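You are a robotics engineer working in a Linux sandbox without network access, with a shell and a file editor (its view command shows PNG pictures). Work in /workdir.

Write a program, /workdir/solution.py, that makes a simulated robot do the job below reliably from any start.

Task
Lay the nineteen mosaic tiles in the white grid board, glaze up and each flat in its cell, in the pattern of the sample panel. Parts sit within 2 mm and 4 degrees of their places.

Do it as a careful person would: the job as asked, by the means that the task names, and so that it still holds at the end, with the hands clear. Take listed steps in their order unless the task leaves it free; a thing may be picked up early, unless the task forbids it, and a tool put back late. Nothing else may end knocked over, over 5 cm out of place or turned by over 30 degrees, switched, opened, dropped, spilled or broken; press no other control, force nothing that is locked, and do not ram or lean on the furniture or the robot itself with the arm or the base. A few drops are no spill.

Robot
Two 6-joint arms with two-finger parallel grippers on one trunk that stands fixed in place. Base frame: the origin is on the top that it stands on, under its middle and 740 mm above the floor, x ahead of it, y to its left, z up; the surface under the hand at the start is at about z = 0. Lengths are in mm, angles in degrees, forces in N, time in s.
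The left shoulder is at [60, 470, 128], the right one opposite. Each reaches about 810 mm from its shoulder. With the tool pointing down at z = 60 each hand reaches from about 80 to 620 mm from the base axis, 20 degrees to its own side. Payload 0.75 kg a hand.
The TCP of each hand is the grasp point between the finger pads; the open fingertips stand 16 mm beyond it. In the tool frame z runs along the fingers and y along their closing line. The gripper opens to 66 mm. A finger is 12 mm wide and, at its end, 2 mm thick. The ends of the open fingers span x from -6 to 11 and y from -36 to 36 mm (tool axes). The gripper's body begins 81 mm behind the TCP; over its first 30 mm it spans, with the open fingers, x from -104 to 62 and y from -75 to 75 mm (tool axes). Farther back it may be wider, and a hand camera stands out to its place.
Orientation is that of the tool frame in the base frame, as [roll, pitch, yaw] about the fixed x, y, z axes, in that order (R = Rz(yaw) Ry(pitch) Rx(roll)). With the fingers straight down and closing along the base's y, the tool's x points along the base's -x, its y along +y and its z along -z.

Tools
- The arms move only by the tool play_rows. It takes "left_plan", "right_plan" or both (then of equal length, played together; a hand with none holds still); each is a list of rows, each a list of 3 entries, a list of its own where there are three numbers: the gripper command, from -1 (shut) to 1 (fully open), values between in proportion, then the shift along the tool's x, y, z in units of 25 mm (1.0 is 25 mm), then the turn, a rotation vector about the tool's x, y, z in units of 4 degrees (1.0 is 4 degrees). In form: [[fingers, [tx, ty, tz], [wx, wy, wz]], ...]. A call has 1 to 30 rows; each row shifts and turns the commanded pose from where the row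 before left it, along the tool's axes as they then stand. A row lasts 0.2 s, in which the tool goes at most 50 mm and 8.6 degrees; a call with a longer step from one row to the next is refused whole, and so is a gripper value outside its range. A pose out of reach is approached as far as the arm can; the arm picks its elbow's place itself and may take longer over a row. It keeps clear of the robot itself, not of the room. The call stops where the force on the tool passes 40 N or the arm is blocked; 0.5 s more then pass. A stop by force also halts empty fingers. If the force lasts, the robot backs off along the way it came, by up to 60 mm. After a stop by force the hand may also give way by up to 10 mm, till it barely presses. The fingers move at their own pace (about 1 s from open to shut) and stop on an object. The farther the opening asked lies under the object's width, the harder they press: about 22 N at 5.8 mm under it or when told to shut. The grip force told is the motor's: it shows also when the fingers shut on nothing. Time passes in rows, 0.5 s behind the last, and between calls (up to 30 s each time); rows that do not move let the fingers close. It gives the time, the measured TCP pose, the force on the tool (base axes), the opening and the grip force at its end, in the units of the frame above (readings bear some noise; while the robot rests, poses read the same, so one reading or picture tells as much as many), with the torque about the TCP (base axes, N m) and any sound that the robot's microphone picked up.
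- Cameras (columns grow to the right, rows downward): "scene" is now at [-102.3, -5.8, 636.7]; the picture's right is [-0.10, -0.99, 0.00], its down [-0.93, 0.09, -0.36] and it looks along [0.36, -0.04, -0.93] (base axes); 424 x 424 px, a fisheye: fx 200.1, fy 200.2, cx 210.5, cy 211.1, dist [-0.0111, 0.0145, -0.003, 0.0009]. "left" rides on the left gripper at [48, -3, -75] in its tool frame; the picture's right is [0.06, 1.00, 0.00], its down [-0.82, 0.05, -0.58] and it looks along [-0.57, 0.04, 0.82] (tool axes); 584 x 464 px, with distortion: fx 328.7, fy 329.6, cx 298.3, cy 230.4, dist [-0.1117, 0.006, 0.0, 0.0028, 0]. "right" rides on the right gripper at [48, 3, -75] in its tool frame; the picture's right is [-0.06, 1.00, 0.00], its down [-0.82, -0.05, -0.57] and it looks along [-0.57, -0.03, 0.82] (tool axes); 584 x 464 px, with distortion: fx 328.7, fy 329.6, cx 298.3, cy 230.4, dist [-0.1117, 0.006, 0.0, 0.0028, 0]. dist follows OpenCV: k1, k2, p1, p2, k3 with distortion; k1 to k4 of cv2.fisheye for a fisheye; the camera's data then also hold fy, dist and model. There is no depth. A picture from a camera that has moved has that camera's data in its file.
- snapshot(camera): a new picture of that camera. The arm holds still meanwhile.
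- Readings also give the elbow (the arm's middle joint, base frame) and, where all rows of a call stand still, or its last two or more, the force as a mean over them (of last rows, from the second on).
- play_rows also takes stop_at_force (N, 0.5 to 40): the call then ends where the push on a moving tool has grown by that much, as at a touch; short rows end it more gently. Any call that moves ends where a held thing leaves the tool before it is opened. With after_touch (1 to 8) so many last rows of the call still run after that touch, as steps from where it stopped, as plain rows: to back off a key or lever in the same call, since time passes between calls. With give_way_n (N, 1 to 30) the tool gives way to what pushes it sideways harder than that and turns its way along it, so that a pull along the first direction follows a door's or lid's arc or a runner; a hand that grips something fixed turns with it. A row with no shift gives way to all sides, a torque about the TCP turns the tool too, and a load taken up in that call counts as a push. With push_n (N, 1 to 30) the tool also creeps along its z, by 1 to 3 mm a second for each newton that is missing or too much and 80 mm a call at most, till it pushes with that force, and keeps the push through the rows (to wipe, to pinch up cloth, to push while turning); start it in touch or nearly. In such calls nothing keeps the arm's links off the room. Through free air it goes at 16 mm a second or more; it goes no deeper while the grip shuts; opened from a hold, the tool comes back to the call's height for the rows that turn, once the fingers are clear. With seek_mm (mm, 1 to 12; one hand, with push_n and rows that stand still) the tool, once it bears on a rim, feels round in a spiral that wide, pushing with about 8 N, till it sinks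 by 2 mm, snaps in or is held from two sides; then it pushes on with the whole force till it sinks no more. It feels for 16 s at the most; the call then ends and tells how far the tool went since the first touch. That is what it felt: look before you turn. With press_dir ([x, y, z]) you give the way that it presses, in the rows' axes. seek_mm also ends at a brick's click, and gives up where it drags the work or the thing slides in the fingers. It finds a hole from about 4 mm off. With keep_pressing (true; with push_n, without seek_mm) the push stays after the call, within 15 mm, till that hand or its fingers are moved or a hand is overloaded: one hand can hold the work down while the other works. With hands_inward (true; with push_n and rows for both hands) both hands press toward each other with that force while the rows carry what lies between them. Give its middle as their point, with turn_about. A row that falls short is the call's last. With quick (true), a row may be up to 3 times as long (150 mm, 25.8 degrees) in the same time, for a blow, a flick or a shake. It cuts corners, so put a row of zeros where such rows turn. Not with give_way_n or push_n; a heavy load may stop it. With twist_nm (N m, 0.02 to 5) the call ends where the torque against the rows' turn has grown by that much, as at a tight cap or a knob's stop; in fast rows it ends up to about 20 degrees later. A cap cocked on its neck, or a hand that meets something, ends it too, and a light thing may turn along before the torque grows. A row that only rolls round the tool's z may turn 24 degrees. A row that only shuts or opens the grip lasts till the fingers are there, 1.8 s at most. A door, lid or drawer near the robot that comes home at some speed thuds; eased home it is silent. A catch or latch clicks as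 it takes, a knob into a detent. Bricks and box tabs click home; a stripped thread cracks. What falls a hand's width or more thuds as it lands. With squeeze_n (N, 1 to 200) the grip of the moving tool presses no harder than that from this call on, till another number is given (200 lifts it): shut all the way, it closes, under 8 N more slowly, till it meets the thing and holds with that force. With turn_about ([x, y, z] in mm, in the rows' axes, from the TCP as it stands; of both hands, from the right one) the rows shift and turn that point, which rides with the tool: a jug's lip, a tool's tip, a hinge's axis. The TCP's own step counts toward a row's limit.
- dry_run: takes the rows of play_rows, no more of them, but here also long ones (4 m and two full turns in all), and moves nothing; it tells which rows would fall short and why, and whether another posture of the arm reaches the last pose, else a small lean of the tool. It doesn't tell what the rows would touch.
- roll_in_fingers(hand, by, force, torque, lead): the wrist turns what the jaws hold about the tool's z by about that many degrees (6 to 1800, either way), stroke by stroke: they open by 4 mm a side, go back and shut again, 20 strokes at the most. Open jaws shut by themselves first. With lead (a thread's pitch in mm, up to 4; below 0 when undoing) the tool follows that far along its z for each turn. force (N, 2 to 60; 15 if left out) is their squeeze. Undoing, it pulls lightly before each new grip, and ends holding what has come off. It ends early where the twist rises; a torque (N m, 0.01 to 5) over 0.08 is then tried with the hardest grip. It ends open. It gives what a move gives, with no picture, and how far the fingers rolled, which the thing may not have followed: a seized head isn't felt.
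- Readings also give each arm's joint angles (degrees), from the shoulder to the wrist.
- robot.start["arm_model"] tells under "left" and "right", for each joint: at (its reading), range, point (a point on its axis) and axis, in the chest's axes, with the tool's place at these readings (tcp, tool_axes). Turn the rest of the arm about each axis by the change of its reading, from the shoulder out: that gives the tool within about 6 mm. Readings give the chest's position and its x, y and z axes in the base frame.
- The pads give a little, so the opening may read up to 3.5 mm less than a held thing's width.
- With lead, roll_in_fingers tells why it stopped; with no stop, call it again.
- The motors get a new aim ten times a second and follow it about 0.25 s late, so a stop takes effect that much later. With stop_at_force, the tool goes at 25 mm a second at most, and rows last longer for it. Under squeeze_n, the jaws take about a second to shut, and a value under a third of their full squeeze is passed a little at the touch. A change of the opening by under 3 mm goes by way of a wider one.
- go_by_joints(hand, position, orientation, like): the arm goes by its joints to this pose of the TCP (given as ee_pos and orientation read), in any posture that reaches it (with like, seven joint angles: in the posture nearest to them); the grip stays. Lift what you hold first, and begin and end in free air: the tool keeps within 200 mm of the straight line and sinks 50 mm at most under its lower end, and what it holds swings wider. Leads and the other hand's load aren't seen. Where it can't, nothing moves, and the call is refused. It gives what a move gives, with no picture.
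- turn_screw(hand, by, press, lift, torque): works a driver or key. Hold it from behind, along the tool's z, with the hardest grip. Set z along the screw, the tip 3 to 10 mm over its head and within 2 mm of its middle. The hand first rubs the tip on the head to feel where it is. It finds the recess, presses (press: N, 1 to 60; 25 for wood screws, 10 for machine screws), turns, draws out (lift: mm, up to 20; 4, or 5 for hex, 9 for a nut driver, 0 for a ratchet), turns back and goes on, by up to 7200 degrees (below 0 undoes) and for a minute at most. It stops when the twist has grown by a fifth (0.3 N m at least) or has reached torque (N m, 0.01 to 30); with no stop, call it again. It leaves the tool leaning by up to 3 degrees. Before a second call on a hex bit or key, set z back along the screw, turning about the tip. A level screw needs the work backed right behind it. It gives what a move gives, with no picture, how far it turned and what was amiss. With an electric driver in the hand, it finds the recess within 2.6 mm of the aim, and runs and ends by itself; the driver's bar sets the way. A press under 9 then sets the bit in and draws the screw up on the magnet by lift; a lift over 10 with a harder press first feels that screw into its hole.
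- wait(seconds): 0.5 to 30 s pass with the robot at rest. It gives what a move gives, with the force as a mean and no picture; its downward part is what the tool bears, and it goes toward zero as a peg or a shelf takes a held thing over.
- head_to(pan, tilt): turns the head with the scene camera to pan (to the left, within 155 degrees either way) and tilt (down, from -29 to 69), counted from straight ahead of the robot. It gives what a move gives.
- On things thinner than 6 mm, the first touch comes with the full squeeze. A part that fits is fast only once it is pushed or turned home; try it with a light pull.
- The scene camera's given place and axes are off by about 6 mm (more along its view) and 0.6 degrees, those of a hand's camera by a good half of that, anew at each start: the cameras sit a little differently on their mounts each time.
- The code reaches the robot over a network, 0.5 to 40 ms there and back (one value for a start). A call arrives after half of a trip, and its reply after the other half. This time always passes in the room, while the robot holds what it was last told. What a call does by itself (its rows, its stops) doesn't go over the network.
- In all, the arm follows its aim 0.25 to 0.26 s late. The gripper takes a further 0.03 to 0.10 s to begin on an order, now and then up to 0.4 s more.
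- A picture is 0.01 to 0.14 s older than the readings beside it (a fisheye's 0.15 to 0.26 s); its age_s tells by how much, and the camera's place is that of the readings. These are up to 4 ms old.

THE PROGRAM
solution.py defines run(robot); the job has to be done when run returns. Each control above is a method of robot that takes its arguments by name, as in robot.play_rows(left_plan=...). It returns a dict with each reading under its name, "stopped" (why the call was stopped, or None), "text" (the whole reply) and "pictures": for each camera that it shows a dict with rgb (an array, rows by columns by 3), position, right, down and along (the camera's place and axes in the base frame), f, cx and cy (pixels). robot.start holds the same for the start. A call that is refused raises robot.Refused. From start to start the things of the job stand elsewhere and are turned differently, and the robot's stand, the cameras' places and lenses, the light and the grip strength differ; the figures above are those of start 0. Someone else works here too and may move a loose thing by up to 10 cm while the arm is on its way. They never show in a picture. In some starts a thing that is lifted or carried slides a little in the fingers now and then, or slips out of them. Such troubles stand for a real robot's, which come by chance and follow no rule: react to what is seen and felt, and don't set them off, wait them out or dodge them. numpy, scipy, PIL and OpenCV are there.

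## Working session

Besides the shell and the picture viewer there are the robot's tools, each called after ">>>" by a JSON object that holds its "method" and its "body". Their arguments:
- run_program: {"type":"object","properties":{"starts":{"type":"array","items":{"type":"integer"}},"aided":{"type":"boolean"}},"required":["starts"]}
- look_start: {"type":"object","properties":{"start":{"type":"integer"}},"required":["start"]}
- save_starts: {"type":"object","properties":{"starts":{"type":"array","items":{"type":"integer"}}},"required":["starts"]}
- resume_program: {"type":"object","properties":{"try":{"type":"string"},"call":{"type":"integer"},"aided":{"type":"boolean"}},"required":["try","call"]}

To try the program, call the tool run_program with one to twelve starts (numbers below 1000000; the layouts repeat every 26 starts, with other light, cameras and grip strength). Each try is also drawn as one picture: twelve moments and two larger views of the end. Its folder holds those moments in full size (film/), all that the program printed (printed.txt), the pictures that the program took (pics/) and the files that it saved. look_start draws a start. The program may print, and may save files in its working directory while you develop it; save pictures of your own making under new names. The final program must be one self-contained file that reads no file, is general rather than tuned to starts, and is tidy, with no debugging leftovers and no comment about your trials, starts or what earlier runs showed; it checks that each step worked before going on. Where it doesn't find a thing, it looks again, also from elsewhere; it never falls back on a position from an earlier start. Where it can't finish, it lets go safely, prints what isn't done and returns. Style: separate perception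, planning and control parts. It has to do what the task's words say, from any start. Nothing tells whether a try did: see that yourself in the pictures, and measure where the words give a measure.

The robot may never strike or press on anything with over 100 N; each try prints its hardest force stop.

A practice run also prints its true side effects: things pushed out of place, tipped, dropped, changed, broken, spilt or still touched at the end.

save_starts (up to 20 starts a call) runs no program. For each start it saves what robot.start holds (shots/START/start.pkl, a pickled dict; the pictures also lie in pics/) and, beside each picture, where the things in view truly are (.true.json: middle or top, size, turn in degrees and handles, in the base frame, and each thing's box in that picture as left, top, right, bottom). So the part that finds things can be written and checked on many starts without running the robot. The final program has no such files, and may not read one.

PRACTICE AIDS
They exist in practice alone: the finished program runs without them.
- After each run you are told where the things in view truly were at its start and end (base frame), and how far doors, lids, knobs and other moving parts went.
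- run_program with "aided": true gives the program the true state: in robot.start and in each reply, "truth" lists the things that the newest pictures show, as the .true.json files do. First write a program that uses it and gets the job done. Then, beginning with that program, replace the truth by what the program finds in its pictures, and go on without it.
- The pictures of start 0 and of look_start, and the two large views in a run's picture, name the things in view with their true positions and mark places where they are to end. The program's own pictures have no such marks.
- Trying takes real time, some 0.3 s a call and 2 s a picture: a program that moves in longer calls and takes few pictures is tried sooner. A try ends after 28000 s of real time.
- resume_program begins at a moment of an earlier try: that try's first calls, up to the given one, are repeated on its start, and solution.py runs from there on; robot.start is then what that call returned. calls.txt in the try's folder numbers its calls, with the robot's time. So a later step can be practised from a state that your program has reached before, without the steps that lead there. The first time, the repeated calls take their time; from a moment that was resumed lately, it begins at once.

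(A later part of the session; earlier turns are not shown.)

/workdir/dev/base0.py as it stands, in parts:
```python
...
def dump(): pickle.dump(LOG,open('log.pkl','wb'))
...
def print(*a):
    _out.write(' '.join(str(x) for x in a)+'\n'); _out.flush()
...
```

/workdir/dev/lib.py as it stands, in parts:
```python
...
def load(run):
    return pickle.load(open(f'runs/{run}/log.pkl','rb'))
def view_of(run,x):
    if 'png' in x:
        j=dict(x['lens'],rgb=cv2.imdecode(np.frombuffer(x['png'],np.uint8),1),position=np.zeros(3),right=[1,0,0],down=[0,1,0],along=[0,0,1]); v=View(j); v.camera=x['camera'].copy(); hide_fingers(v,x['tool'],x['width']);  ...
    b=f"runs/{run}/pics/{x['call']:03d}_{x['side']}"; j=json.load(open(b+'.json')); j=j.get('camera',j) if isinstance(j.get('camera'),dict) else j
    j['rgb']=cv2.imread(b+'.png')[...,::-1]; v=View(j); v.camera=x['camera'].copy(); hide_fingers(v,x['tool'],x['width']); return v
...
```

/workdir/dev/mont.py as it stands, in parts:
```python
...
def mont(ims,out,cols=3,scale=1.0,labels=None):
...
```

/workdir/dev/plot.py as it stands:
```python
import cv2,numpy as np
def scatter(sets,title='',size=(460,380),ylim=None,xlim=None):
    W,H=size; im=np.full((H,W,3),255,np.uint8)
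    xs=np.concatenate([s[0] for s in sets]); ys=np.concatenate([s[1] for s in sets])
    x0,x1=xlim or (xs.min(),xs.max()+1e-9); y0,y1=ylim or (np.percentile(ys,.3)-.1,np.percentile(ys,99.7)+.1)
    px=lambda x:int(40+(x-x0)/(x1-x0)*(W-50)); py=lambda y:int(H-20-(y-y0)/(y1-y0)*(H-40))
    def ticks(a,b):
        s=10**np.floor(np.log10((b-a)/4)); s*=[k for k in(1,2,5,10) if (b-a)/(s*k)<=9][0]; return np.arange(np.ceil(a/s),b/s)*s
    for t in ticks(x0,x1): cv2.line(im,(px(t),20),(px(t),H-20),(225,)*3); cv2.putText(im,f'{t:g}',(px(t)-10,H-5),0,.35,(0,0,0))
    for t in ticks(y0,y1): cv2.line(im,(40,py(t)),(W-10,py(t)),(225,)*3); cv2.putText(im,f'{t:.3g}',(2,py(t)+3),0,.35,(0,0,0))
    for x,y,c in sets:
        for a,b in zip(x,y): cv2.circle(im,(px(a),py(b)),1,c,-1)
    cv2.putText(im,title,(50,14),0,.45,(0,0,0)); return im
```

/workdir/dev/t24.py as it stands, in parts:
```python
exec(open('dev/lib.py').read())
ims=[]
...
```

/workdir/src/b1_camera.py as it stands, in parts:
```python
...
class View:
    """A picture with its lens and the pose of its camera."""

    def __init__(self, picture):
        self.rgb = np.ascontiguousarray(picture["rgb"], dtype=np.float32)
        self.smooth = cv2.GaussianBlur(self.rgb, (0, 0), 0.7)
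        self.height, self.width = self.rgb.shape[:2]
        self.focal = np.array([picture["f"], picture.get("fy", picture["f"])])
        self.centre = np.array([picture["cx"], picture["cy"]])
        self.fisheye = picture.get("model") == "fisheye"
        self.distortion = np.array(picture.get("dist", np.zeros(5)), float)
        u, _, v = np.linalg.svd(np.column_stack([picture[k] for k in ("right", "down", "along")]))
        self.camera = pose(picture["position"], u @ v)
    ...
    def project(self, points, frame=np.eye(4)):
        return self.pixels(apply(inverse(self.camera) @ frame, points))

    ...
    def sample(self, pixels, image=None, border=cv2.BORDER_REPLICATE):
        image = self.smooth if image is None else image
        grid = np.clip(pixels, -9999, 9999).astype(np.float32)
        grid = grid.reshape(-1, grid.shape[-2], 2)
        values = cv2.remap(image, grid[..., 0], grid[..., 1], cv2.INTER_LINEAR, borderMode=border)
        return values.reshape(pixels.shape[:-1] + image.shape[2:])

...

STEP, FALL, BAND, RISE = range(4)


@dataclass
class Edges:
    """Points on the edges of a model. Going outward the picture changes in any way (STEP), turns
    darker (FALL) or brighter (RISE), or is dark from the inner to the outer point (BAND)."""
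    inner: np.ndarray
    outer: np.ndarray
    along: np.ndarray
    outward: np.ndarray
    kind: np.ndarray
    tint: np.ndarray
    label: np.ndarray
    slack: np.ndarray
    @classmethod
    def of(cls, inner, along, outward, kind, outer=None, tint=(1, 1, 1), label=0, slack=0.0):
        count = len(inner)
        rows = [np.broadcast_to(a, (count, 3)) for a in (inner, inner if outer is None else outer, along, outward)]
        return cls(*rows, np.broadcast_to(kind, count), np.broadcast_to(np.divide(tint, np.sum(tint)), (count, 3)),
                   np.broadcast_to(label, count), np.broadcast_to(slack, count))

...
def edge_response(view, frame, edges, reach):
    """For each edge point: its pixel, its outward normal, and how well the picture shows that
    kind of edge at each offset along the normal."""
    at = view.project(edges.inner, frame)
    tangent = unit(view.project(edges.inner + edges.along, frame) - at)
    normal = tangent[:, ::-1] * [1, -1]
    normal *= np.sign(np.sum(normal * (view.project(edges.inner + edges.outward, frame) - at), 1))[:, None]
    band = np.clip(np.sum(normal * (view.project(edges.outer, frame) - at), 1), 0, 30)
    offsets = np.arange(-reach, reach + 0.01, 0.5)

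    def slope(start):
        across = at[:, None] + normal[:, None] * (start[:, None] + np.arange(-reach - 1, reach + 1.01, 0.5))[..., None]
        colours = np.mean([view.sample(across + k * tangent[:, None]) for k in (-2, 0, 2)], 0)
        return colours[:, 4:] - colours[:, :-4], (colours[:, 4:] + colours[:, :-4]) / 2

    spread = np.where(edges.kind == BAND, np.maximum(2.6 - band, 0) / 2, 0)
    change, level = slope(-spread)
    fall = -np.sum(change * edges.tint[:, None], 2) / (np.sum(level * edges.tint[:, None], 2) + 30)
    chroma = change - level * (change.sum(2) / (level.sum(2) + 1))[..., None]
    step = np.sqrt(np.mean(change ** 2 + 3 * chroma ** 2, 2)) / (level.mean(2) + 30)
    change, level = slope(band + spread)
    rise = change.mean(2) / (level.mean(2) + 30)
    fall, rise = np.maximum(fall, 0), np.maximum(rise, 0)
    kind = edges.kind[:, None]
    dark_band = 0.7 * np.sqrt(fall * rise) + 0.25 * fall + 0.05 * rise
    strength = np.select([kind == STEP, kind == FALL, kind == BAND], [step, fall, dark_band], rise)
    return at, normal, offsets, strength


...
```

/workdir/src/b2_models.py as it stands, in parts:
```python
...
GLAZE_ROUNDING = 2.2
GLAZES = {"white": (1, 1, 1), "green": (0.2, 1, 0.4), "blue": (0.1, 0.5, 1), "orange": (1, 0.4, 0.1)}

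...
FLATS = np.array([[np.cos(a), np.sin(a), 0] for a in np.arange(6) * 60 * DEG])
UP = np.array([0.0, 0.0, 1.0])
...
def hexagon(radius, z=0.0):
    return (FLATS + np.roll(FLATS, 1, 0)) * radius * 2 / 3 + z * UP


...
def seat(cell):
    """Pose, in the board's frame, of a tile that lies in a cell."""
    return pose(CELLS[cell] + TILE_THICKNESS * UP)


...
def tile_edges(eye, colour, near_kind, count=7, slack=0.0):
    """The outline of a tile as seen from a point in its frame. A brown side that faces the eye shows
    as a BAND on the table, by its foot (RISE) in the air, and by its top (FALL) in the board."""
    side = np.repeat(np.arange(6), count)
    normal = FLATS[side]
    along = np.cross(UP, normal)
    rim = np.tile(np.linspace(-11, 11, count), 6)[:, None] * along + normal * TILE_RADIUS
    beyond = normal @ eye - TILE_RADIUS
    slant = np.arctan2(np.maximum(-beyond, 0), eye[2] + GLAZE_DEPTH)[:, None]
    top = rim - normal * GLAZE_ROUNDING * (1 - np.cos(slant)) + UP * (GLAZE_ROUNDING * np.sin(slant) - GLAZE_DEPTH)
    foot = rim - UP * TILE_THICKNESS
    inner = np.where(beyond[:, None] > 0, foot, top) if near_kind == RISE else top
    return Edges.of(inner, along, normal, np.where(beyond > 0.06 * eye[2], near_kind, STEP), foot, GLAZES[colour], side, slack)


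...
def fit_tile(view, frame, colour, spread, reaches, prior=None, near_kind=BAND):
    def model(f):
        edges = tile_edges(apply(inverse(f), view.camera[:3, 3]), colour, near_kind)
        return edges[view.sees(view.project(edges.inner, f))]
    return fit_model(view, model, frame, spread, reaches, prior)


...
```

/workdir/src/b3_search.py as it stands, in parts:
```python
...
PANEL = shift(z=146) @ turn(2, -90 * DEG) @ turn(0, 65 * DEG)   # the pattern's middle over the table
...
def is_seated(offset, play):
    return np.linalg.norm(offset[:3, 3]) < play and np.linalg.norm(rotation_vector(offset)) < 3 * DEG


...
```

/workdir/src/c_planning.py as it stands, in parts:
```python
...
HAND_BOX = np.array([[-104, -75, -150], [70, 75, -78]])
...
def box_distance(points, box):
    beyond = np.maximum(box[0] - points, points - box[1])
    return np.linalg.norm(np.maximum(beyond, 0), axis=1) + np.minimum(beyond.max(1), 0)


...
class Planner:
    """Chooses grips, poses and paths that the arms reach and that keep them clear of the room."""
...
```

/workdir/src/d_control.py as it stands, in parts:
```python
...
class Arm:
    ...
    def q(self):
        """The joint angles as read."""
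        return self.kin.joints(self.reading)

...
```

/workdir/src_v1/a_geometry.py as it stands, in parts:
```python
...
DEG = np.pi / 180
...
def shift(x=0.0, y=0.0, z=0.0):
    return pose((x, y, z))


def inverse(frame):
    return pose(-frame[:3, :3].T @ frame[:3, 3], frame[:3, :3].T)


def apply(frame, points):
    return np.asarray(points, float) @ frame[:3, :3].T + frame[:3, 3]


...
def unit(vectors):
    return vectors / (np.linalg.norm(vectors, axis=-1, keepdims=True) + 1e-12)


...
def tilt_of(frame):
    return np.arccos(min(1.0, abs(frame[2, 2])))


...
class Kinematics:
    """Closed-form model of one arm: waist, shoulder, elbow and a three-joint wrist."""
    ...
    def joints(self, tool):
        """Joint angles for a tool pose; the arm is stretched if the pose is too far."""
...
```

>>> {"method": "run_program", "body": {"starts": [1,3,7]}}

```text
start 1: the program ran to its end; ended at 26 s after 901 calls; force stops 0; side effects: none; picture: runs/012_start1/film.png
truly, at the start (base frame, mm): grid board middle [313.0, 93.0, 10.0], turned -90.0 degrees; mosaic tile middle [455.0, -371.0, 14.0], turned 79.0 degrees; mosaic tile middle [275.0, 569.0, 15.0], turned -116.0 degrees; mosaic tile middle [485.0, 435.0, 5.0], turned -10.0 degrees; mosaic tile middle [189.0, -108.0, 20.0], turned 76.0 degrees; mosaic tile middle [259.0, 410.0, 20.0], turned -121.0 degrees; mosaic tile middle [385.0, 297.0, 20.0], turned 28.0 degrees; mosaic tile middle [286.0, -407.0, 5.0], turned -95.0 degrees; mosaic tile middle [271.0, -131.0, 20.0], turned 16.0 degrees; mosaic tile middle [489.0, 350.0, 5.0], turned -114.0 degrees; mosaic tile middle [541.0, -250.0, 20.0], turned 143.0 degrees; mosaic tile middle [150.0, 336.0, 5.0], turned -47.0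 degrees; mosaic tile middle [142.0, -293.0, 5.0], turned 86.0 degrees; mosaic tile middle [561.0, -114.0, 14.0], turned -171.0 degrees; mosaic tile middle [414.0, -260.0, 20.0], turned -153.0 degrees; mosaic tile middle [181.0, 577.0, 13.0], turned 77.0 degrees
truly, at the end (base frame, mm): grid board middle [313.0, 93.0, 10.0], turned -90.0 degrees; mosaic tile middle [455.0, -371.0, 14.0], turned 79.0 degrees; mosaic tile middle [275.0, 569.0, 15.0], turned -116.0 degrees; mosaic tile middle [485.0, 435.0, 5.0], turned -10.0 degrees; mosaic tile middle [189.0, -108.0, 20.0], turned 76.0 degrees; mosaic tile middle [259.0, 410.0, 20.0], turned -121.0 degrees; mosaic tile middle [385.0, 297.0, 20.0], turned 28.0 degrees; mosaic tile middle [286.0, -407.0, 5.0], turned -95.0 degrees; mosaic tile middle [271.0, -131.0, 20.0], turned 16.0 degrees; mosaic tile middle [489.0, 350.0, 5.0], turned -114.0 degrees; mosaic tile middle [541.0, -250.0, 20.0], turned 143.0 degrees; mosaic tile middle [150.0, 336.0, 5.0], turned -47.0 degrees; mosaic tile middle [142.0, -293.0, 5.0], turned 86.0 degrees; mosaic tile middle [561.0, -114.0, 14.0], turned -171.0 degrees; mosaic tile middle [414.0, -260.0, 20.0], turned -153.0 degrees; mosaic tile middle [181.0, 577.0, 13.0], turned 77.0 degrees

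start 3: the program ran to its end; ended at 5 s after 901 calls; force stops 0; side effects: none; picture: runs/012_start3/film.png
truly, at the start (base frame, mm): grid board middle [303.0, 81.0, 10.0], turned 91.0 degrees; mosaic tile middle [186.0, -360.0, 19.0], turned -130.0 degrees; mosaic tile middle [491.0, 329.0, 5.0], turned -157.0 degrees; mosaic tile middle [325.0, -139.0, 20.0], turned -97.0 degrees; mosaic tile middle [272.0, 304.0, 20.0], turned -175.0 degrees; mosaic tile middle [286.0, -221.0, 20.0], turned 133.0 degrees; mosaic tile middle [397.0, -396.0, 5.0], turned 57.0 degrees; mosaic tile middle [205.0, 426.0, 20.0], turned 27.0 degrees; mosaic tile middle [506.0, -341.0, 20.0], turned 177.0 degrees; mosaic tile middle [152.0, -149.0, 5.0], turned 27.0 degrees; mosaic tile middle [276.0, -308.0, 20.0], turned 91.0 degrees; mosaic tile middle [445.0, -252.0, 20.0], turned 121.0 degrees; mosaic tile middle [284.0, -413.0, 5.0], turned 82.0 degrees; mosaic tile middle [403.0, 292.0, 20.0], turned -111.0 degrees; mosaic tile middle [372.0, 414.0, 20.0], turned 86.0 degrees; mosaic tile middle [495.0, -151.0, 20.0], turned 105.0 degrees
truly, at the end (base frame, mm): grid board middle [303.0, 81.0, 10.0], turned 91.0 degrees; mosaic tile middle [186.0, -360.0, 19.0], turned -130.0 degrees; mosaic tile middle [465.0, 526.0, 16.0], turned 118.0 degrees; mosaic tile middle [491.0, 329.0, 5.0], turned -157.0 degrees; mosaic tile middle [325.0, -139.0, 20.0], turned -97.0 degrees; mosaic tile middle [272.0, 304.0, 20.0], turned -175.0 degrees; mosaic tile middle [351.0, 498.0, 20.0], turned 168.0 degrees; mosaic tile middle [286.0, -221.0, 20.0], turned 133.0 degrees; mosaic tile middle [397.0, -396.0, 5.0], turned 57.0 degrees; mosaic tile middle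 [205.0, 426.0, 20.0], turned 27.0 degrees; mosaic tile middle [506.0, -341.0, 20.0], turned 177.0 degrees; mosaic tile middle [282.0, 594.0, 5.0], turned -168.0 degrees; mosaic tile middle [152.0, -149.0, 5.0], turned 27.0 degrees; mosaic tile middle [276.0, -308.0, 20.0], turned 91.0 degrees; mosaic tile middle [445.0, -252.0, 20.0], turned 121.0 degrees; mosaic tile middle [516.0, 416.0, 5.0], turned 18.0 degrees

start 7: the program ran to its end; ended at 9 s after 901 calls; force stops 0; side effects: none; picture: runs/012_start7/film.png
truly, at the start (base frame, mm): grid board middle [337.0, 96.0, 10.0], turned -92.0 degrees; mosaic tile middle [283.0, -313.0, 20.0], turned -100.0 degrees; mosaic tile middle [193.0, 507.0, 5.0], turned 45.0 degrees; mosaic tile middle [593.0, 320.0, 5.0], turned -172.0 degrees; mosaic tile middle [356.0, -113.0, 20.0], turned -53.0 degrees; mosaic tile middle [362.0, 524.0, 20.0], turned 13.0 degrees; mosaic tile middle [208.0, 331.0, 5.0], turned 114.0 degrees; mosaic tile middle [411.0, -234.0, 20.0], turned -117.0 degrees; mosaic tile middle [214.0, -136.0, 14.0], turned 126.0 degrees; mosaic tile middle [323.0, 377.0, 20.0], turned 121.0 degrees; mosaic tile middle [584.0, -170.0, 20.0], turned -17.0 degrees; mosaic tile middle [545.0, 442.0, 5.0], turned -179.0 degrees; mosaic tile middle [264.0, -406.0, 5.0], turned -59.0 degrees; mosaic tile middle [414.0, -328.0, 20.0], turned 58.0 degrees; mosaic tile middle [541.0, -266.0, 20.0], turned -124.0 degrees; mosaic tile middle [277.0, 562.0, 16.0], turned 90.0 degrees
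truly, at the end (base frame, mm): grid board middle [337.0, 96.0, 10.0], turned -92.0 degrees; mosaic tile middle [283.0, -313.0, 20.0], turned -100.0 degrees; mosaic tile middle [193.0, 507.0, 5.0], turned 45.0 degrees; mosaic tile middle [593.0, 320.0, 5.0], turned -172.0 degrees; mosaic tile middle [356.0, -113.0, 20.0], turned -53.0 degrees; mosaic tile middle [362.0, 524.0, 20.0], turned 13.0 degrees; mosaic tile middle [208.0, 331.0, 5.0], turned 114.0 degrees; mosaic tile middle [411.0, -234.0, 20.0], turned -117.0 degrees; mosaic tile middle [214.0, -136.0, 14.0], turned 126.0 degrees; mosaic tile middle [323.0, 377.0, 20.0], turned 121.0 degrees; mosaic tile middle [584.0, -170.0, 20.0], turned -17.0 degrees; mosaic tile middle [545.0, 442.0, 5.0], turned -179.0 degrees; mosaic tile middle [264.0, -406.0, 5.0], turned -59.0 degrees; mosaic tile middle [414.0, -328.0, 20.0], turned 58.0 degrees; mosaic tile middle [541.0, -266.0, 20.0], turned -124.0 degrees; mosaic tile middle [277.0, 562.0, 16.0], turned 90.0 degrees
```

```bash
cd /workdir && rm -f v/a.png && cat runs/012_start1/out.txt | cut -c1-600 && cat > dev/t25.py <<'E'
exec(open('dev/lib.py').read())
import re
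D=sum((pickle.load(open(f'runs/012_start{n}/dry.pkl','rb')) for n in (1,3,7)),[])
print(Counter(re.sub(r'-?[\d.]+','N',t)[:230] for T,n,t in D).most_common(8))
E
python3 dev/t25.py
```

```text
[2] {'stopped': None, 'text': 'every row is in reach', 'every row is in reach': '', 'pictures': {}}
[('every row is in reach', 2126), ("left hand would fall short: row N (row N: the arm would meet the robot's body; short by N mm and N degrees; no clear posture reaches the last pose from here)", 236), ("left hand would fall short: row N (row N: the arm would meet the robot's body; short by N mm and N degrees; no clear posture reaches the last pose from here; it does with the tool turned by [N, N, N] degrees about the base axes)", 178), ("left hand would fall short: row N, N (row N: the arm would meet the robot's body; short by N mm and N degrees; no clear posture reaches the last pose from here)", 121), ("left hand would fall short: row N, N (row N: the arm would meet the robot's body; short by N mm and N degrees; no clear posture reaches the last pose from here; it does with the tool turned by [N, N, N] degrees about the base axes", 30), ("left hand would fall short: row N, N, N (row N: the arm would meet the robot's body; short by N mm and N degrees; no clear posture reaches the last pose from here)", 5), ("left hand would fall short: row N (row N: the arm would meet the robot's body; short by N mm and N degrees; another posture of the arm reaches the last pose)", 3), ("left hand would fall short: row N, N (row N: the arm would meet the robot's body; short by N mm and N degrees; another posture of the arm reaches the last pose)", 1)]
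```

```bash
cd /workdir && rm -f v/a.png && cat > dev/t25.py <<'E'
exec(open('dev/lib.py').read())
import re
from plot import scatter
D=sum((pickle.load(open(f'runs/012_start{n}/dry.pkl','rb')) for n in (1,3,7)),[])
K=Kinematics((60,470,128)); P=Planner({'left':K,'right':Kinematics((60,-470,128))},shift(600,90)@PANEL)
T=np.array([d[0] for d in D]); bad=np.array(['short' in d[2] for d in D]); q=np.array([K.joints(t) for t in T])
post=np.array([(box_distance(apply(inverse(t),P.posts[:,:3]),HAND_BOX)-P.posts[:,3]).min() for t in T])
for lo,hi in ((-99,-20),(-20,0),(0,10),(10,20),(20,30),(30,40),(40,60),(60,999)):
    k=(post>=lo)&(post<hi); print(lo,hi,k.sum(),bad[k].mean().round(2))
# model: spheres on the tool against a post on the waist axis and the upper arm
def seg(p,a,b):
    d=b-a; t=np.clip(np.sum((p-a)*d,-1)/np.sum(d*d,-1),0,1); return np.linalg.norm(p-a-t[...,None]*d,axis=-1)
cam=np.array([apply(t,(70,0,-90)) for t in T]); wr=np.array([apply(t,(0,0,-150)) for t in T])
rr=lambda p:np.hypot(p[:,0]-60,p[:,1]-470)
ims=[scatter([(x[~bad],y[~bad],(0,170,0)),(x[bad],y[bad],(0,0,255))],n) for n,x,y in (('cam r,z',rr(cam),cam[:,2]),('wrist r,z',rr(wr),wr[:,2]),('post,q5',post,q[:,5]/DEG),('post,az',post,q[:,0]/DEG),('q2,q4',q[:,2]/DEG,q[:,4]/DEG),('tcp r,z',rr(T[:,:3,3]),T[:,2,3]))]
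mont(ims,'v/a.png',3)
E
python3 dev/t25.py
```

```text
-99 -20 543 0.65
-20 0 334 0.43
0 10 186 0.18
10 20 174 0.13
20 30 200 0.06
30 40 205 0.0
40 60 368 0.0
60 999 682 0.0
```

View /workdir/v/a.png

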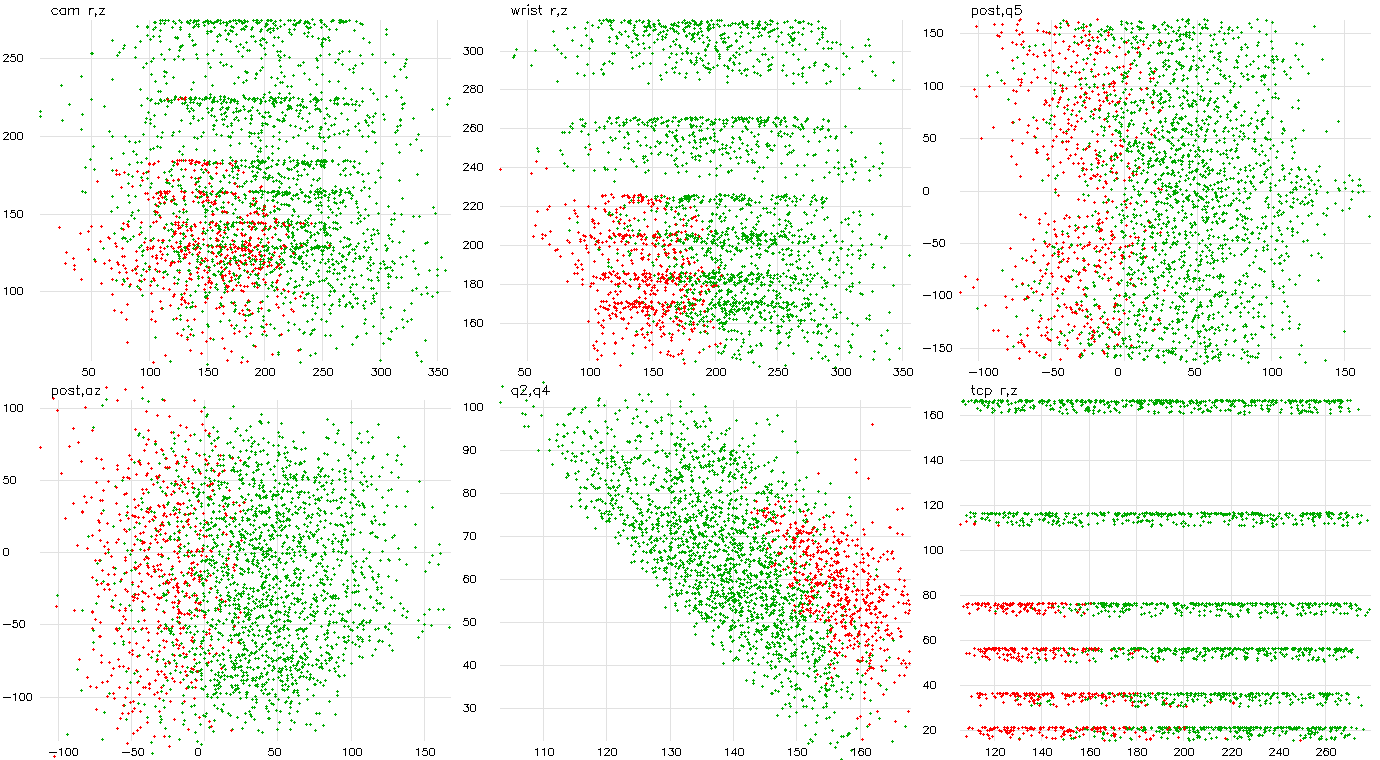

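```bash
cd /workdir && cat >> dev/t25.py <<'E'
from scipy.optimize import minimize
def dist(p,pts):
    W=np.einsum('nij,kj->nki',T[:,:3,:3],pts)+T[:,None,:3,3]
    return np.sqrt((W[...,0]-60-p[1])**2+(W[...,1]-470)**2+(W[...,2]-np.clip(W[...,2],p[2],p[0]))**2)
def m1(p): return dist(p,np.array([[p[3],0,z] for z in np.linspace(p[4],p[5],8)])).min(1)-p[6]
def m2(p): return np.minimum(m1(p),dist(p,np.array([[p[7],s*p[8],p[9]] for s in(-1,1)])).min(1)-p[10])
for m,p0 in ((m1,[90,0,0,0,-30,-120,160]),(m2,[90,0,0,0,-30,-120,160,-50,30,-90,120]),(m2,[90,0,0,0,-30,-120,160,50,30,-90,120])):
    f=lambda p:np.logaddexp(0,np.where(bad,1,-1)*m(p)/2).sum()
    r=minimize(f,p0,method='Powell'); r=minimize(f,r.x,method='BFGS'); d=m(r.x)
    print(r.x,round(r.fun),'wrong',((d<0)!=bad).sum(),'max bad',np.sort(d[bad])[-5:],'min ok',np.sort(d[~bad])[:5])
E
python3 dev/t25.py | tail -3
```

```text
[   8.2     6.13    0.     -7.44  -58.95 -144.99  187.35] 439 wrong 120 max bad [13.1  16.69 16.7  17.27 23.69] min ok [-26.09 -22.59 -22.08 -19.05 -18.86]
[   9.5     8.03    0.     -5.91  -53.92  -53.9   182.49  -66.53   41.22 -115.4   141.55] 403 wrong 109 max bad [11.51 12.33 13.79 14.39 16.07] min ok [-26.87 -24.09 -23.67 -19.68 -17.81]
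[  19.01    3.7     0.    -12.95 -139.66 -174.81  201.72   -1.49   33.59  -35.41  151.89] 186 wrong 70 max bad [ 8.85  9.04  9.07 11.32 11.66] min ok [-14.87 -11.75 -11.62  -9.68  -8.41]
```

```bash
cd /workdir && cat > dev/t26.py <<'E'
exec(open('dev/lib.py').read())
from scipy.optimize import minimize
D=sum((pickle.load(open(f'runs/012_start{n}/dry.pkl','rb')) for n in (1,3,7)),[])
K=Kinematics((60,470,128)); T=np.array([d[0] for d in D]); bad=np.array(['short' in d[2] for d in D])
def W(pts): return np.einsum('nij,kj->nki',T[:,:3,:3],np.array(pts,float))+T[:,None,:3,3]-[60,470,0]
def body(p,w):   # rounded box about the foot of the arm
    b=np.abs(w-[p[0],0,0])-np.abs(p[1:4]); return np.linalg.norm(np.maximum(b,0),axis=-1)
def m1(p): return np.minimum(body(p,W([(p[4],0,p[5])]))[:,0]-p[6],body(p,W([(p[7],s*p[8],p[9]) for s in(-1,1)])).min(1)-p[10])
def m2(p): return np.minimum(m1(p),body(p,W([(p[11],0,p[12])]))[:,0]-p[13])
def m3(p): return (np.linalg.norm(W([(p[1],0,p[2]),(p[4],p[5],p[6]),(p[4],-p[5],p[6])])-[0,0,p[0]],axis=-1)-[p[3],p[7],p[7]]).min(1)
for m,p0 in ((m1,[4,5,5,19,-13,-140,195,-1,33,-35,146]),(m2,[4,5,5,19,-13,-140,195,-1,33,-35,146,50,-80,130]),(m2,[4,40,40,60,-13,-140,135,-1,33,-35,100,-50,-80,100]),(m3,[19,-13,-140,200,0,33,-35,150])):
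    f=lambda p:np.logaddexp(0,np.where(bad,1,-1)*m(p)/2).sum()
    r=minimize(f,p0,method='BFGS'); d=m(r.x)
    print(r.x.round(0),round(r.fun),'wrong',((d<0)!=bad).sum(),'max bad',np.sort(d[bad])[-5:],'min ok',np.sort(d[~bad])[:5])
E
python3 dev/t26.py
```

```text
[   3.   26.   25.   42.  -14. -150.  169.   -2.   33.  -37.  116.] 154 wrong 61 max bad [ 6.35  6.43  8.57 10.96 15.81] min ok [-13.31 -12.25 -10.78  -7.27  -7.09]
[   0.   28.   24.   41.  -34. -160.  163.   -2.   33.  -37.  117.   33.  -99.  110.] 149 wrong 55 max bad [ 6.38  7.18 10.61 14.84 18.48] min ok [-13.06 -12.38  -8.62  -6.94  -6.33]
[   3.   26.   25.   42.  -14. -150.  169.   -2.   33.  -37.  116.  -39.  -89.   84.] 154 wrong 61 max bad [ 6.35  6.43  8.57 10.96 15.81] min ok [-13.31 -12.25 -10.78  -7.27  -7.09]
[  18.  -15. -138.  201.   -1.   34.  -38.  156.] 189 wrong 72 max bad [ 7.98  9.72 10.11 10.99 11.27] min ok [-15.56 -10.91  -8.84  -8.48  -7.64]
```

```bash
cd /workdir && rm -f v/a.png && cat > dev/t27.py <<'E'
exec(open('dev/lib.py').read())
# dataset of seating looks with truth
D=[]
for run in sys.argv[1:]:
    for x in load(run)['looks']:
        if 'seating' in x:
            cell,colour,off,board=x['seating']; B=[t for t in x['truth'] if t['name']=='grid board']; p=(board@seat(cell))[:3,3]
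            T=[t for t in x['truth'] if t['name']=='mosaic tile']; t=min(T,key=lambda t:np.linalg.norm(p[:2]-t['centre'][:2]))
            ok=np.linalg.norm(p[:2]-t['centre'][:2])<22
            x['true']=(t['centre'][2],t['tilt']) if ok else None; x['run']=run; x['truth']=None; D.append(x)
pickle.dump(D,open('dev/seat.pkl','wb'))
print(Counter((x['seating'][1],x['true'],x['seating'][2] is not None and is_seated(x['seating'][2],1.1)) for x in D))
E
python3 dev/t27.py 011_start1 011_start20 011_start3 011_start7 && cat > dev/t28.py <<'E'
exec(open('dev/lib.py').read())
D=pickle.load(open('dev/seat.pkl','rb')); ims=[];labs=[]
def plan(v,F,r=42,s=3.4,z=-2.3):
    a=np.arange(-r,r,1/s); X,Y=np.meshgrid(a,-a); im=v.sample(v.project(np.dstack([X,Y,0*X+z]),F),v.rgb)
    im=(255*(im[...,::-1]/255)**.65).astype(np.uint8).copy()
    for p in hexagon(25.5): cv2.circle(im,(int((p[0]+r)*s),int((r-p[1])*s)),2,(0,0,255),-1)
    return im
sel=[x for x in D if x['seating'][1]=='blue' and x['true']==(21,0) and not (x['seating'][2] is not None and is_seated(x['seating'][2],1.1))][::3][:7]+[x for x in D if x['true'] and x['true'][1]>1][:5]+[x for x in D if x['seating'][1]=='white' and x['true']==(21,0)][::6][:3]
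for x in sel:
    cell,colour,off,board=x['seating']; ims.append(plan(view_of(0,x),board@seat(cell))); labs.append(f"{x['run'][9:]}:{x['call']} {x['true']}")
mont(ims,'v/a.png',5,1,labs)
E
python3 dev/t28.py
```

```text
Counter({('blue', None, np.False_): 18, ('white', (21.0, 0), np.True_): 18, ('green', None, np.False_): 17, ('blue', (21.0, 0), np.True_): 11, ('green', (21.0, 0), np.True_): 10, ('blue', (21.0, 0), np.False_): 8, ('green', None, np.True_): 6, ('green', (21.0, 0), np.False_): 6, ('blue', None, np.True_): 5, ('orange', (21.0, 0), np.True_): 4, ('white', (24.0, 6), np.False_): 2, ('blue', (24.0, 6), np.False_): 1, ('blue', (24.0, 5), np.False_): 1, ('white', (24.0, 5), np.False_): 1, ('green', (24.0, 6), np.False_): 1, ('green', (24.0, 5), np.False_): 1})
```

View /workdir/v/a.png

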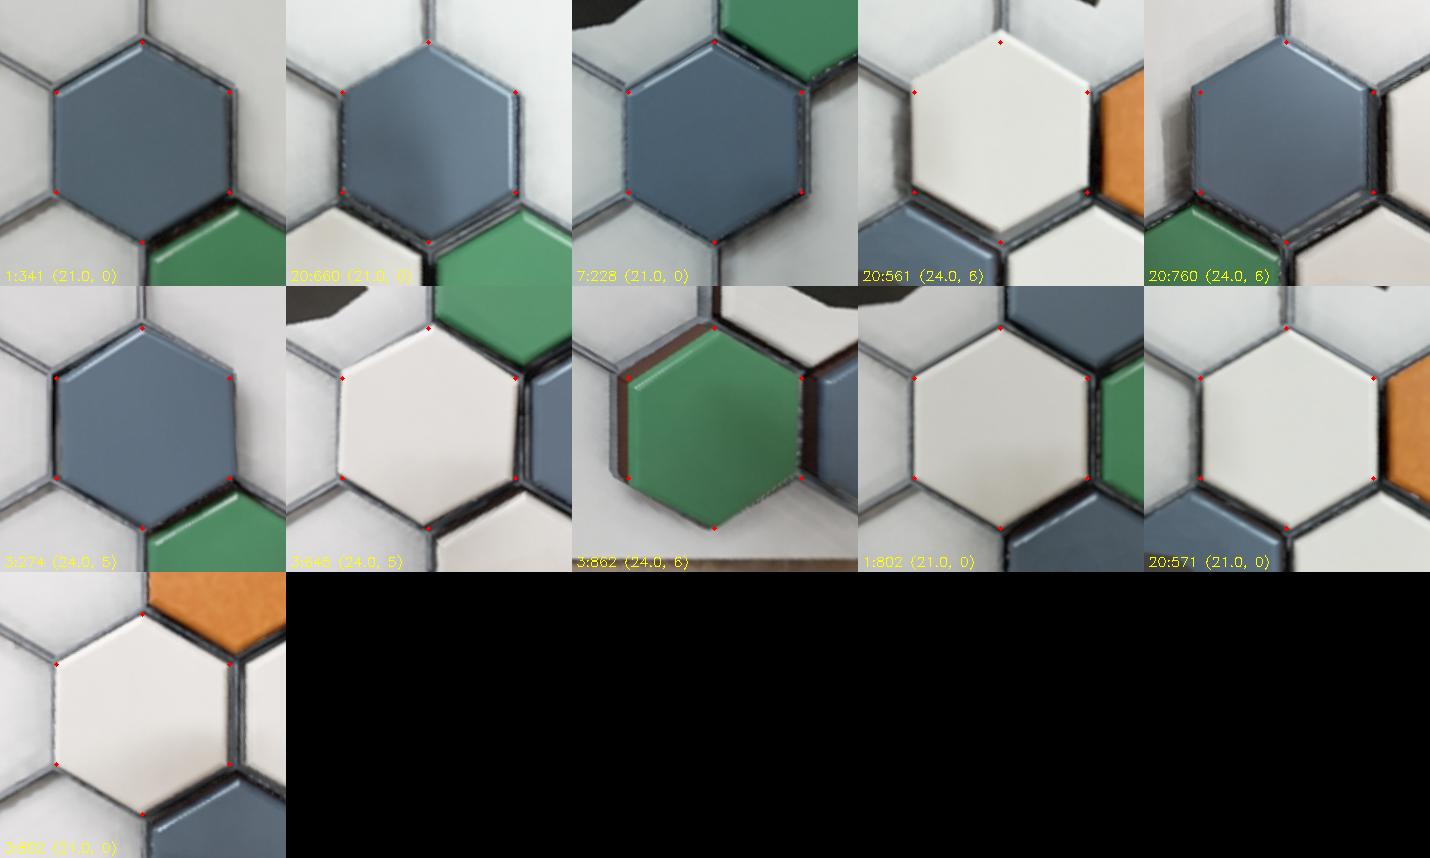

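```bash
cd /workdir && python3 - <<'E'
def sub(f,a,b):
    s=open(f).read(); assert s.count(a)==1,(f,a,s.count(a)); open(f,'w').write(s.replace(a,b))
f='src/b1_camera.py'
sub(f,'''    """A picture with its lens and the pose of its camera."""

    def __init__(self, picture):
        self.rgb = np.ascontiguousarray(picture["rgb"], dtype=np.float32)''','''    """A picture with its lens and the pose of its camera; cast is the camera's tint on white things."""

    def __init__(self, picture, cast=1.0):
        self.rgb = np.ascontiguousarray(np.divide(picture["rgb"], cast), dtype=np.float32)''')
sub(f,'''    """Points on the edges of a model. Going outward the picture changes in any way (STEP), turns
    darker (FALL) or brighter (RISE), or is dark from the inner to the outer point (BAND)."""''','''    """Points on the edges of a model. Going outward the picture changes in any way (STEP), loses
    a tint (FALL), turns brighter (RISE), or lacks the tint from the inner to the outer point (BAND)."""''')
sub(f,"tint=(1, 1, 1), label=0","tint=GREY, label=0")
sub(f,"STEP, FALL, BAND, RISE = range(4)\n","STEP, FALL, BAND, RISE = range(4)\nGREY = (1 / 3, 1 / 3, 1 / 3)\n")
sub(f,"np.broadcast_to(np.divide(tint, np.sum(tint)), (count, 3))","np.broadcast_to(tint, (count, 3))")
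sub(f,"/ (np.sum(level * edges.tint[:, None], 2) + 30)","/ (level.mean(2) + 30)")
f='src/b2_models.py'
sub(f,'GLAZES = {"white": (1, 1, 1), "green": (0.2, 1, 0.4), "blue": (0.1, 0.5, 1), "orange": (1, 0.4, 0.1)}','GLAZES = {"white": GREY, "green": (-0.8, 1.0, -0.2), "blue": (-1.2, 0.0, 1.2), "orange": (0.7, 0.1, -0.6)}')
sub(f,"    return Edges.of(inner, along, normal, np.where(beyond > 0.06 * eye[2], near_kind, STEP), foot, GLAZES[colour], side, slack)",
"""    far_kind = FALL if near_kind == FALL and colour != "white" else STEP
    kind = np.where(beyond > 0.06 * eye[2], near_kind, far_kind)
    return Edges.of(inner, along, normal, kind, foot, GLAZES[colour], side, slack)""")
sub('dev/lib.py',"along=[0,0,1]); v=View(j);","along=[0,0,1]); v=View(j,1.0 if x.get('balanced') else x['cast']);")
E
cat > dev/t29.py <<'E'
exec(open('dev/lib.py').read())
D=pickle.load(open('dev/seat.pkl','rb')); last=None
rows=[]
for x in D:
    cell,colour,off,board=x['seating']; v=view_of(0,x); place=board@seat(cell)
    f=fit_tile(v,place,colour,[2,2,.2,.004,.004,.05],(7,4,3,3),place,FALL); o=inverse(place)@f.frame
    g=fit_tile(v,f.frame,colour,[4,4,4,.15,.15,.1],(5,3,3),None,FALL); p=inverse(place)@g.frame
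    eye=apply(inverse(place),v.camera[:3,3]); sl=np.arccos(unit(eye)[2])/DEG
    rows.append((colour,np.hypot(*o[:2,3]),f"{x['run'][9:]}:{x['call']} {x['true']} sl {sl:.0f} | {np.hypot(*o[:2,3]):.2f} {f.score:.2f} | {p[:3,3].round(1)} t {tilt_of(p)/DEG:.1f} {g.score:.2f}",x['true'],p,f.score))
for c in GLAZES:
    R=sorted([r for r in rows if r[0]==c],key=lambda r:r[1]); S=[r for r in R if r[1]<.9]
    print(c,len(S),'seated: score',np.percentile([r[5] for r in S],[0,10,50]),'free z',np.mean([r[4][2,3] for r in S]).round(2),np.std([r[4][2,3] for r in S]).round(2),'tilt',np.percentile([tilt_of(r[4])/DEG for r in S],[50,90,100]))
    for r in R:
        if r[1]>=.9 or (r[3] and r[3][1]>1): print('  ',r[2])
E
python3 dev/t29.py
```

```text
white 18 seated: score [0.54 0.93 0.97] free z 0.53 0.89 tilt [2.21 3.42 3.79]
   20:561 (24.0, 6) sl 6 | 0.82 0.54 | [ 0.3 -0.1  4. ] t 1.5 0.70
   20:571 (21.0, 0) sl 6 | 0.92 0.95 | [1.3 0.4 0.7] t 4.9 0.97
   7:321 (24.0, 6) sl 6 | 1.24 0.65 | [-0.3  0.8  1.8] t 6.0 0.73
   3:645 (24.0, 5) sl 7 | 1.33 0.88 | [0.1 1.  1.6] t 4.8 0.97
green 39 seated: score [0.57 0.89 0.92] free z -0.65 0.5 tilt [2.54 3.57 5.75]
   3:862 (24.0, 6) sl 36 | 0.22 0.57 | [-1.6  0.8  1.8] t 5.8 0.97
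   1:839 (21.0, 0) sl 6 | 1.05 0.86 | [-1.4  0.1 -1.3] t 2.5 0.96
   7:275 (24.0, 5) sl 6 | 1.81 0.94 | [0.2 1.4 1. ] t 5.0 0.97
blue 30 seated: score [0.59 0.64 0.71] free z -2.04 0.58 tilt [3.72 7.45 8.74]
   20:423 None sl 7 | 0.90 0.75 | [ 0.9  1.2 -1.3] t 6.9 0.91
   20:668 (21.0, 0) sl 8 | 0.99 0.66 | [ 0.4  1.1 -2. ] t 5.0 0.89
   20:652 (21.0, 0) sl 7 | 1.01 0.59 | [ 1.  -0.2 -3. ] t 3.2 0.90
   3:1065 None sl 7 | 1.05 0.86 | [ 1.1  0.2 -1.4] t 4.2 0.91
   3:1055 None sl 6 | 1.05 0.86 | [ 1.   0.  -1.4] t 3.1 0.91
   3:1046 None sl 6 | 1.07 0.86 | [ 1.1  0.2 -1.2] t 4.1 0.91
   20:123 None sl 7 | 1.07 0.71 | [ 0.6  1.6 -1.2] t 8.4 0.89
   1:1249 None sl 6 | 1.09 0.66 | [-1.2  0.  -2.3] t 2.6 0.90
   3:1037 None sl 6 | 1.09 0.85 | [ 0.9 -0.1 -1.4] t 4.0 0.90
   7:228 (21.0, 0) sl 6 | 1.10 0.68 | [-1.4  0.6 -2.5] t 3.3 0.90
   1:1231 None sl 6 | 1.17 0.69 | [-1.3 -0.1 -2.2] t 2.7 0.90
   20:769 (21.0, 0) sl 6 | 1.36 0.68 | [ 0.8  1.3 -2.3] t 4.8 0.90
   3:274 (24.0, 5) sl 7 | 1.38 0.83 | [0.1 0.9 1. ] t 9.0 0.91
   20:760 (24.0, 6) sl 7 | 3.06 0.81 | [-1.9  1.7 -0.9] t 5.6 0.88
orange 4 seated: score [0.94 0.95 0.97] free z 0.11 0.28 tilt [2.92 4.62 4.96]
```

```bash
cd /workdir && rm -f v/a.png && cat > dev/t30.py <<'E'
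exec(open('dev/lib.py').read())
D=pickle.load(open('dev/seat.pkl','rb')); ims=[];labs=[]
sel=[x for x in D if (x['run'][9:],x['call']) in (('20',668),('20',769),('7',228),('3',1046),('1',1249),('3',274),('7',275),('3',645))]
for x in sel:
    cell,colour,off,board=x['seating']; v=view_of(0,x); F=board@seat(cell); strips=[]
    rho=np.arange(20,33,1/13)
    for n in FLATS:
        al=np.cross(UP,n); px=v.project(np.array([[n*r+al*a-UP*2.3 for r in rho] for a in np.linspace(-9,9,19)]),F)
        c=v.sample(px,v.rgb).mean(0); s=np.full((100,len(rho),3),255,np.uint8); s[:22]=(255*(np.clip(c[:,::-1],0,255)/255)**.7).astype(np.uint8)
        t=c@np.array(GLAZES[colour]); t=t if colour!='white' else t/4
        for y,col in ((t,(0,0,255)),(c.mean(1)/4,(0,0,0))): cv2.polylines(s,[np.c_[np.arange(len(rho)),88-y].astype(np.int32)],False,col,1)
        cv2.line(s,(71,22),(71,99),(0,170,0)); cv2.line(s,(0,88),(170,88),(200,200,200)); s[:,0]=0; strips.append(s)
    ims.append(np.hstack(strips)); labs.append('')
    cv2.putText(ims[-1],f"{x['run'][9:]}:{x['call']} {x['true']}",(2,14),0,.4,(0,255,255))
mont(ims,'v/a.png',1,1.3)
E
python3 dev/t30.py
```

```text
(no output)
```

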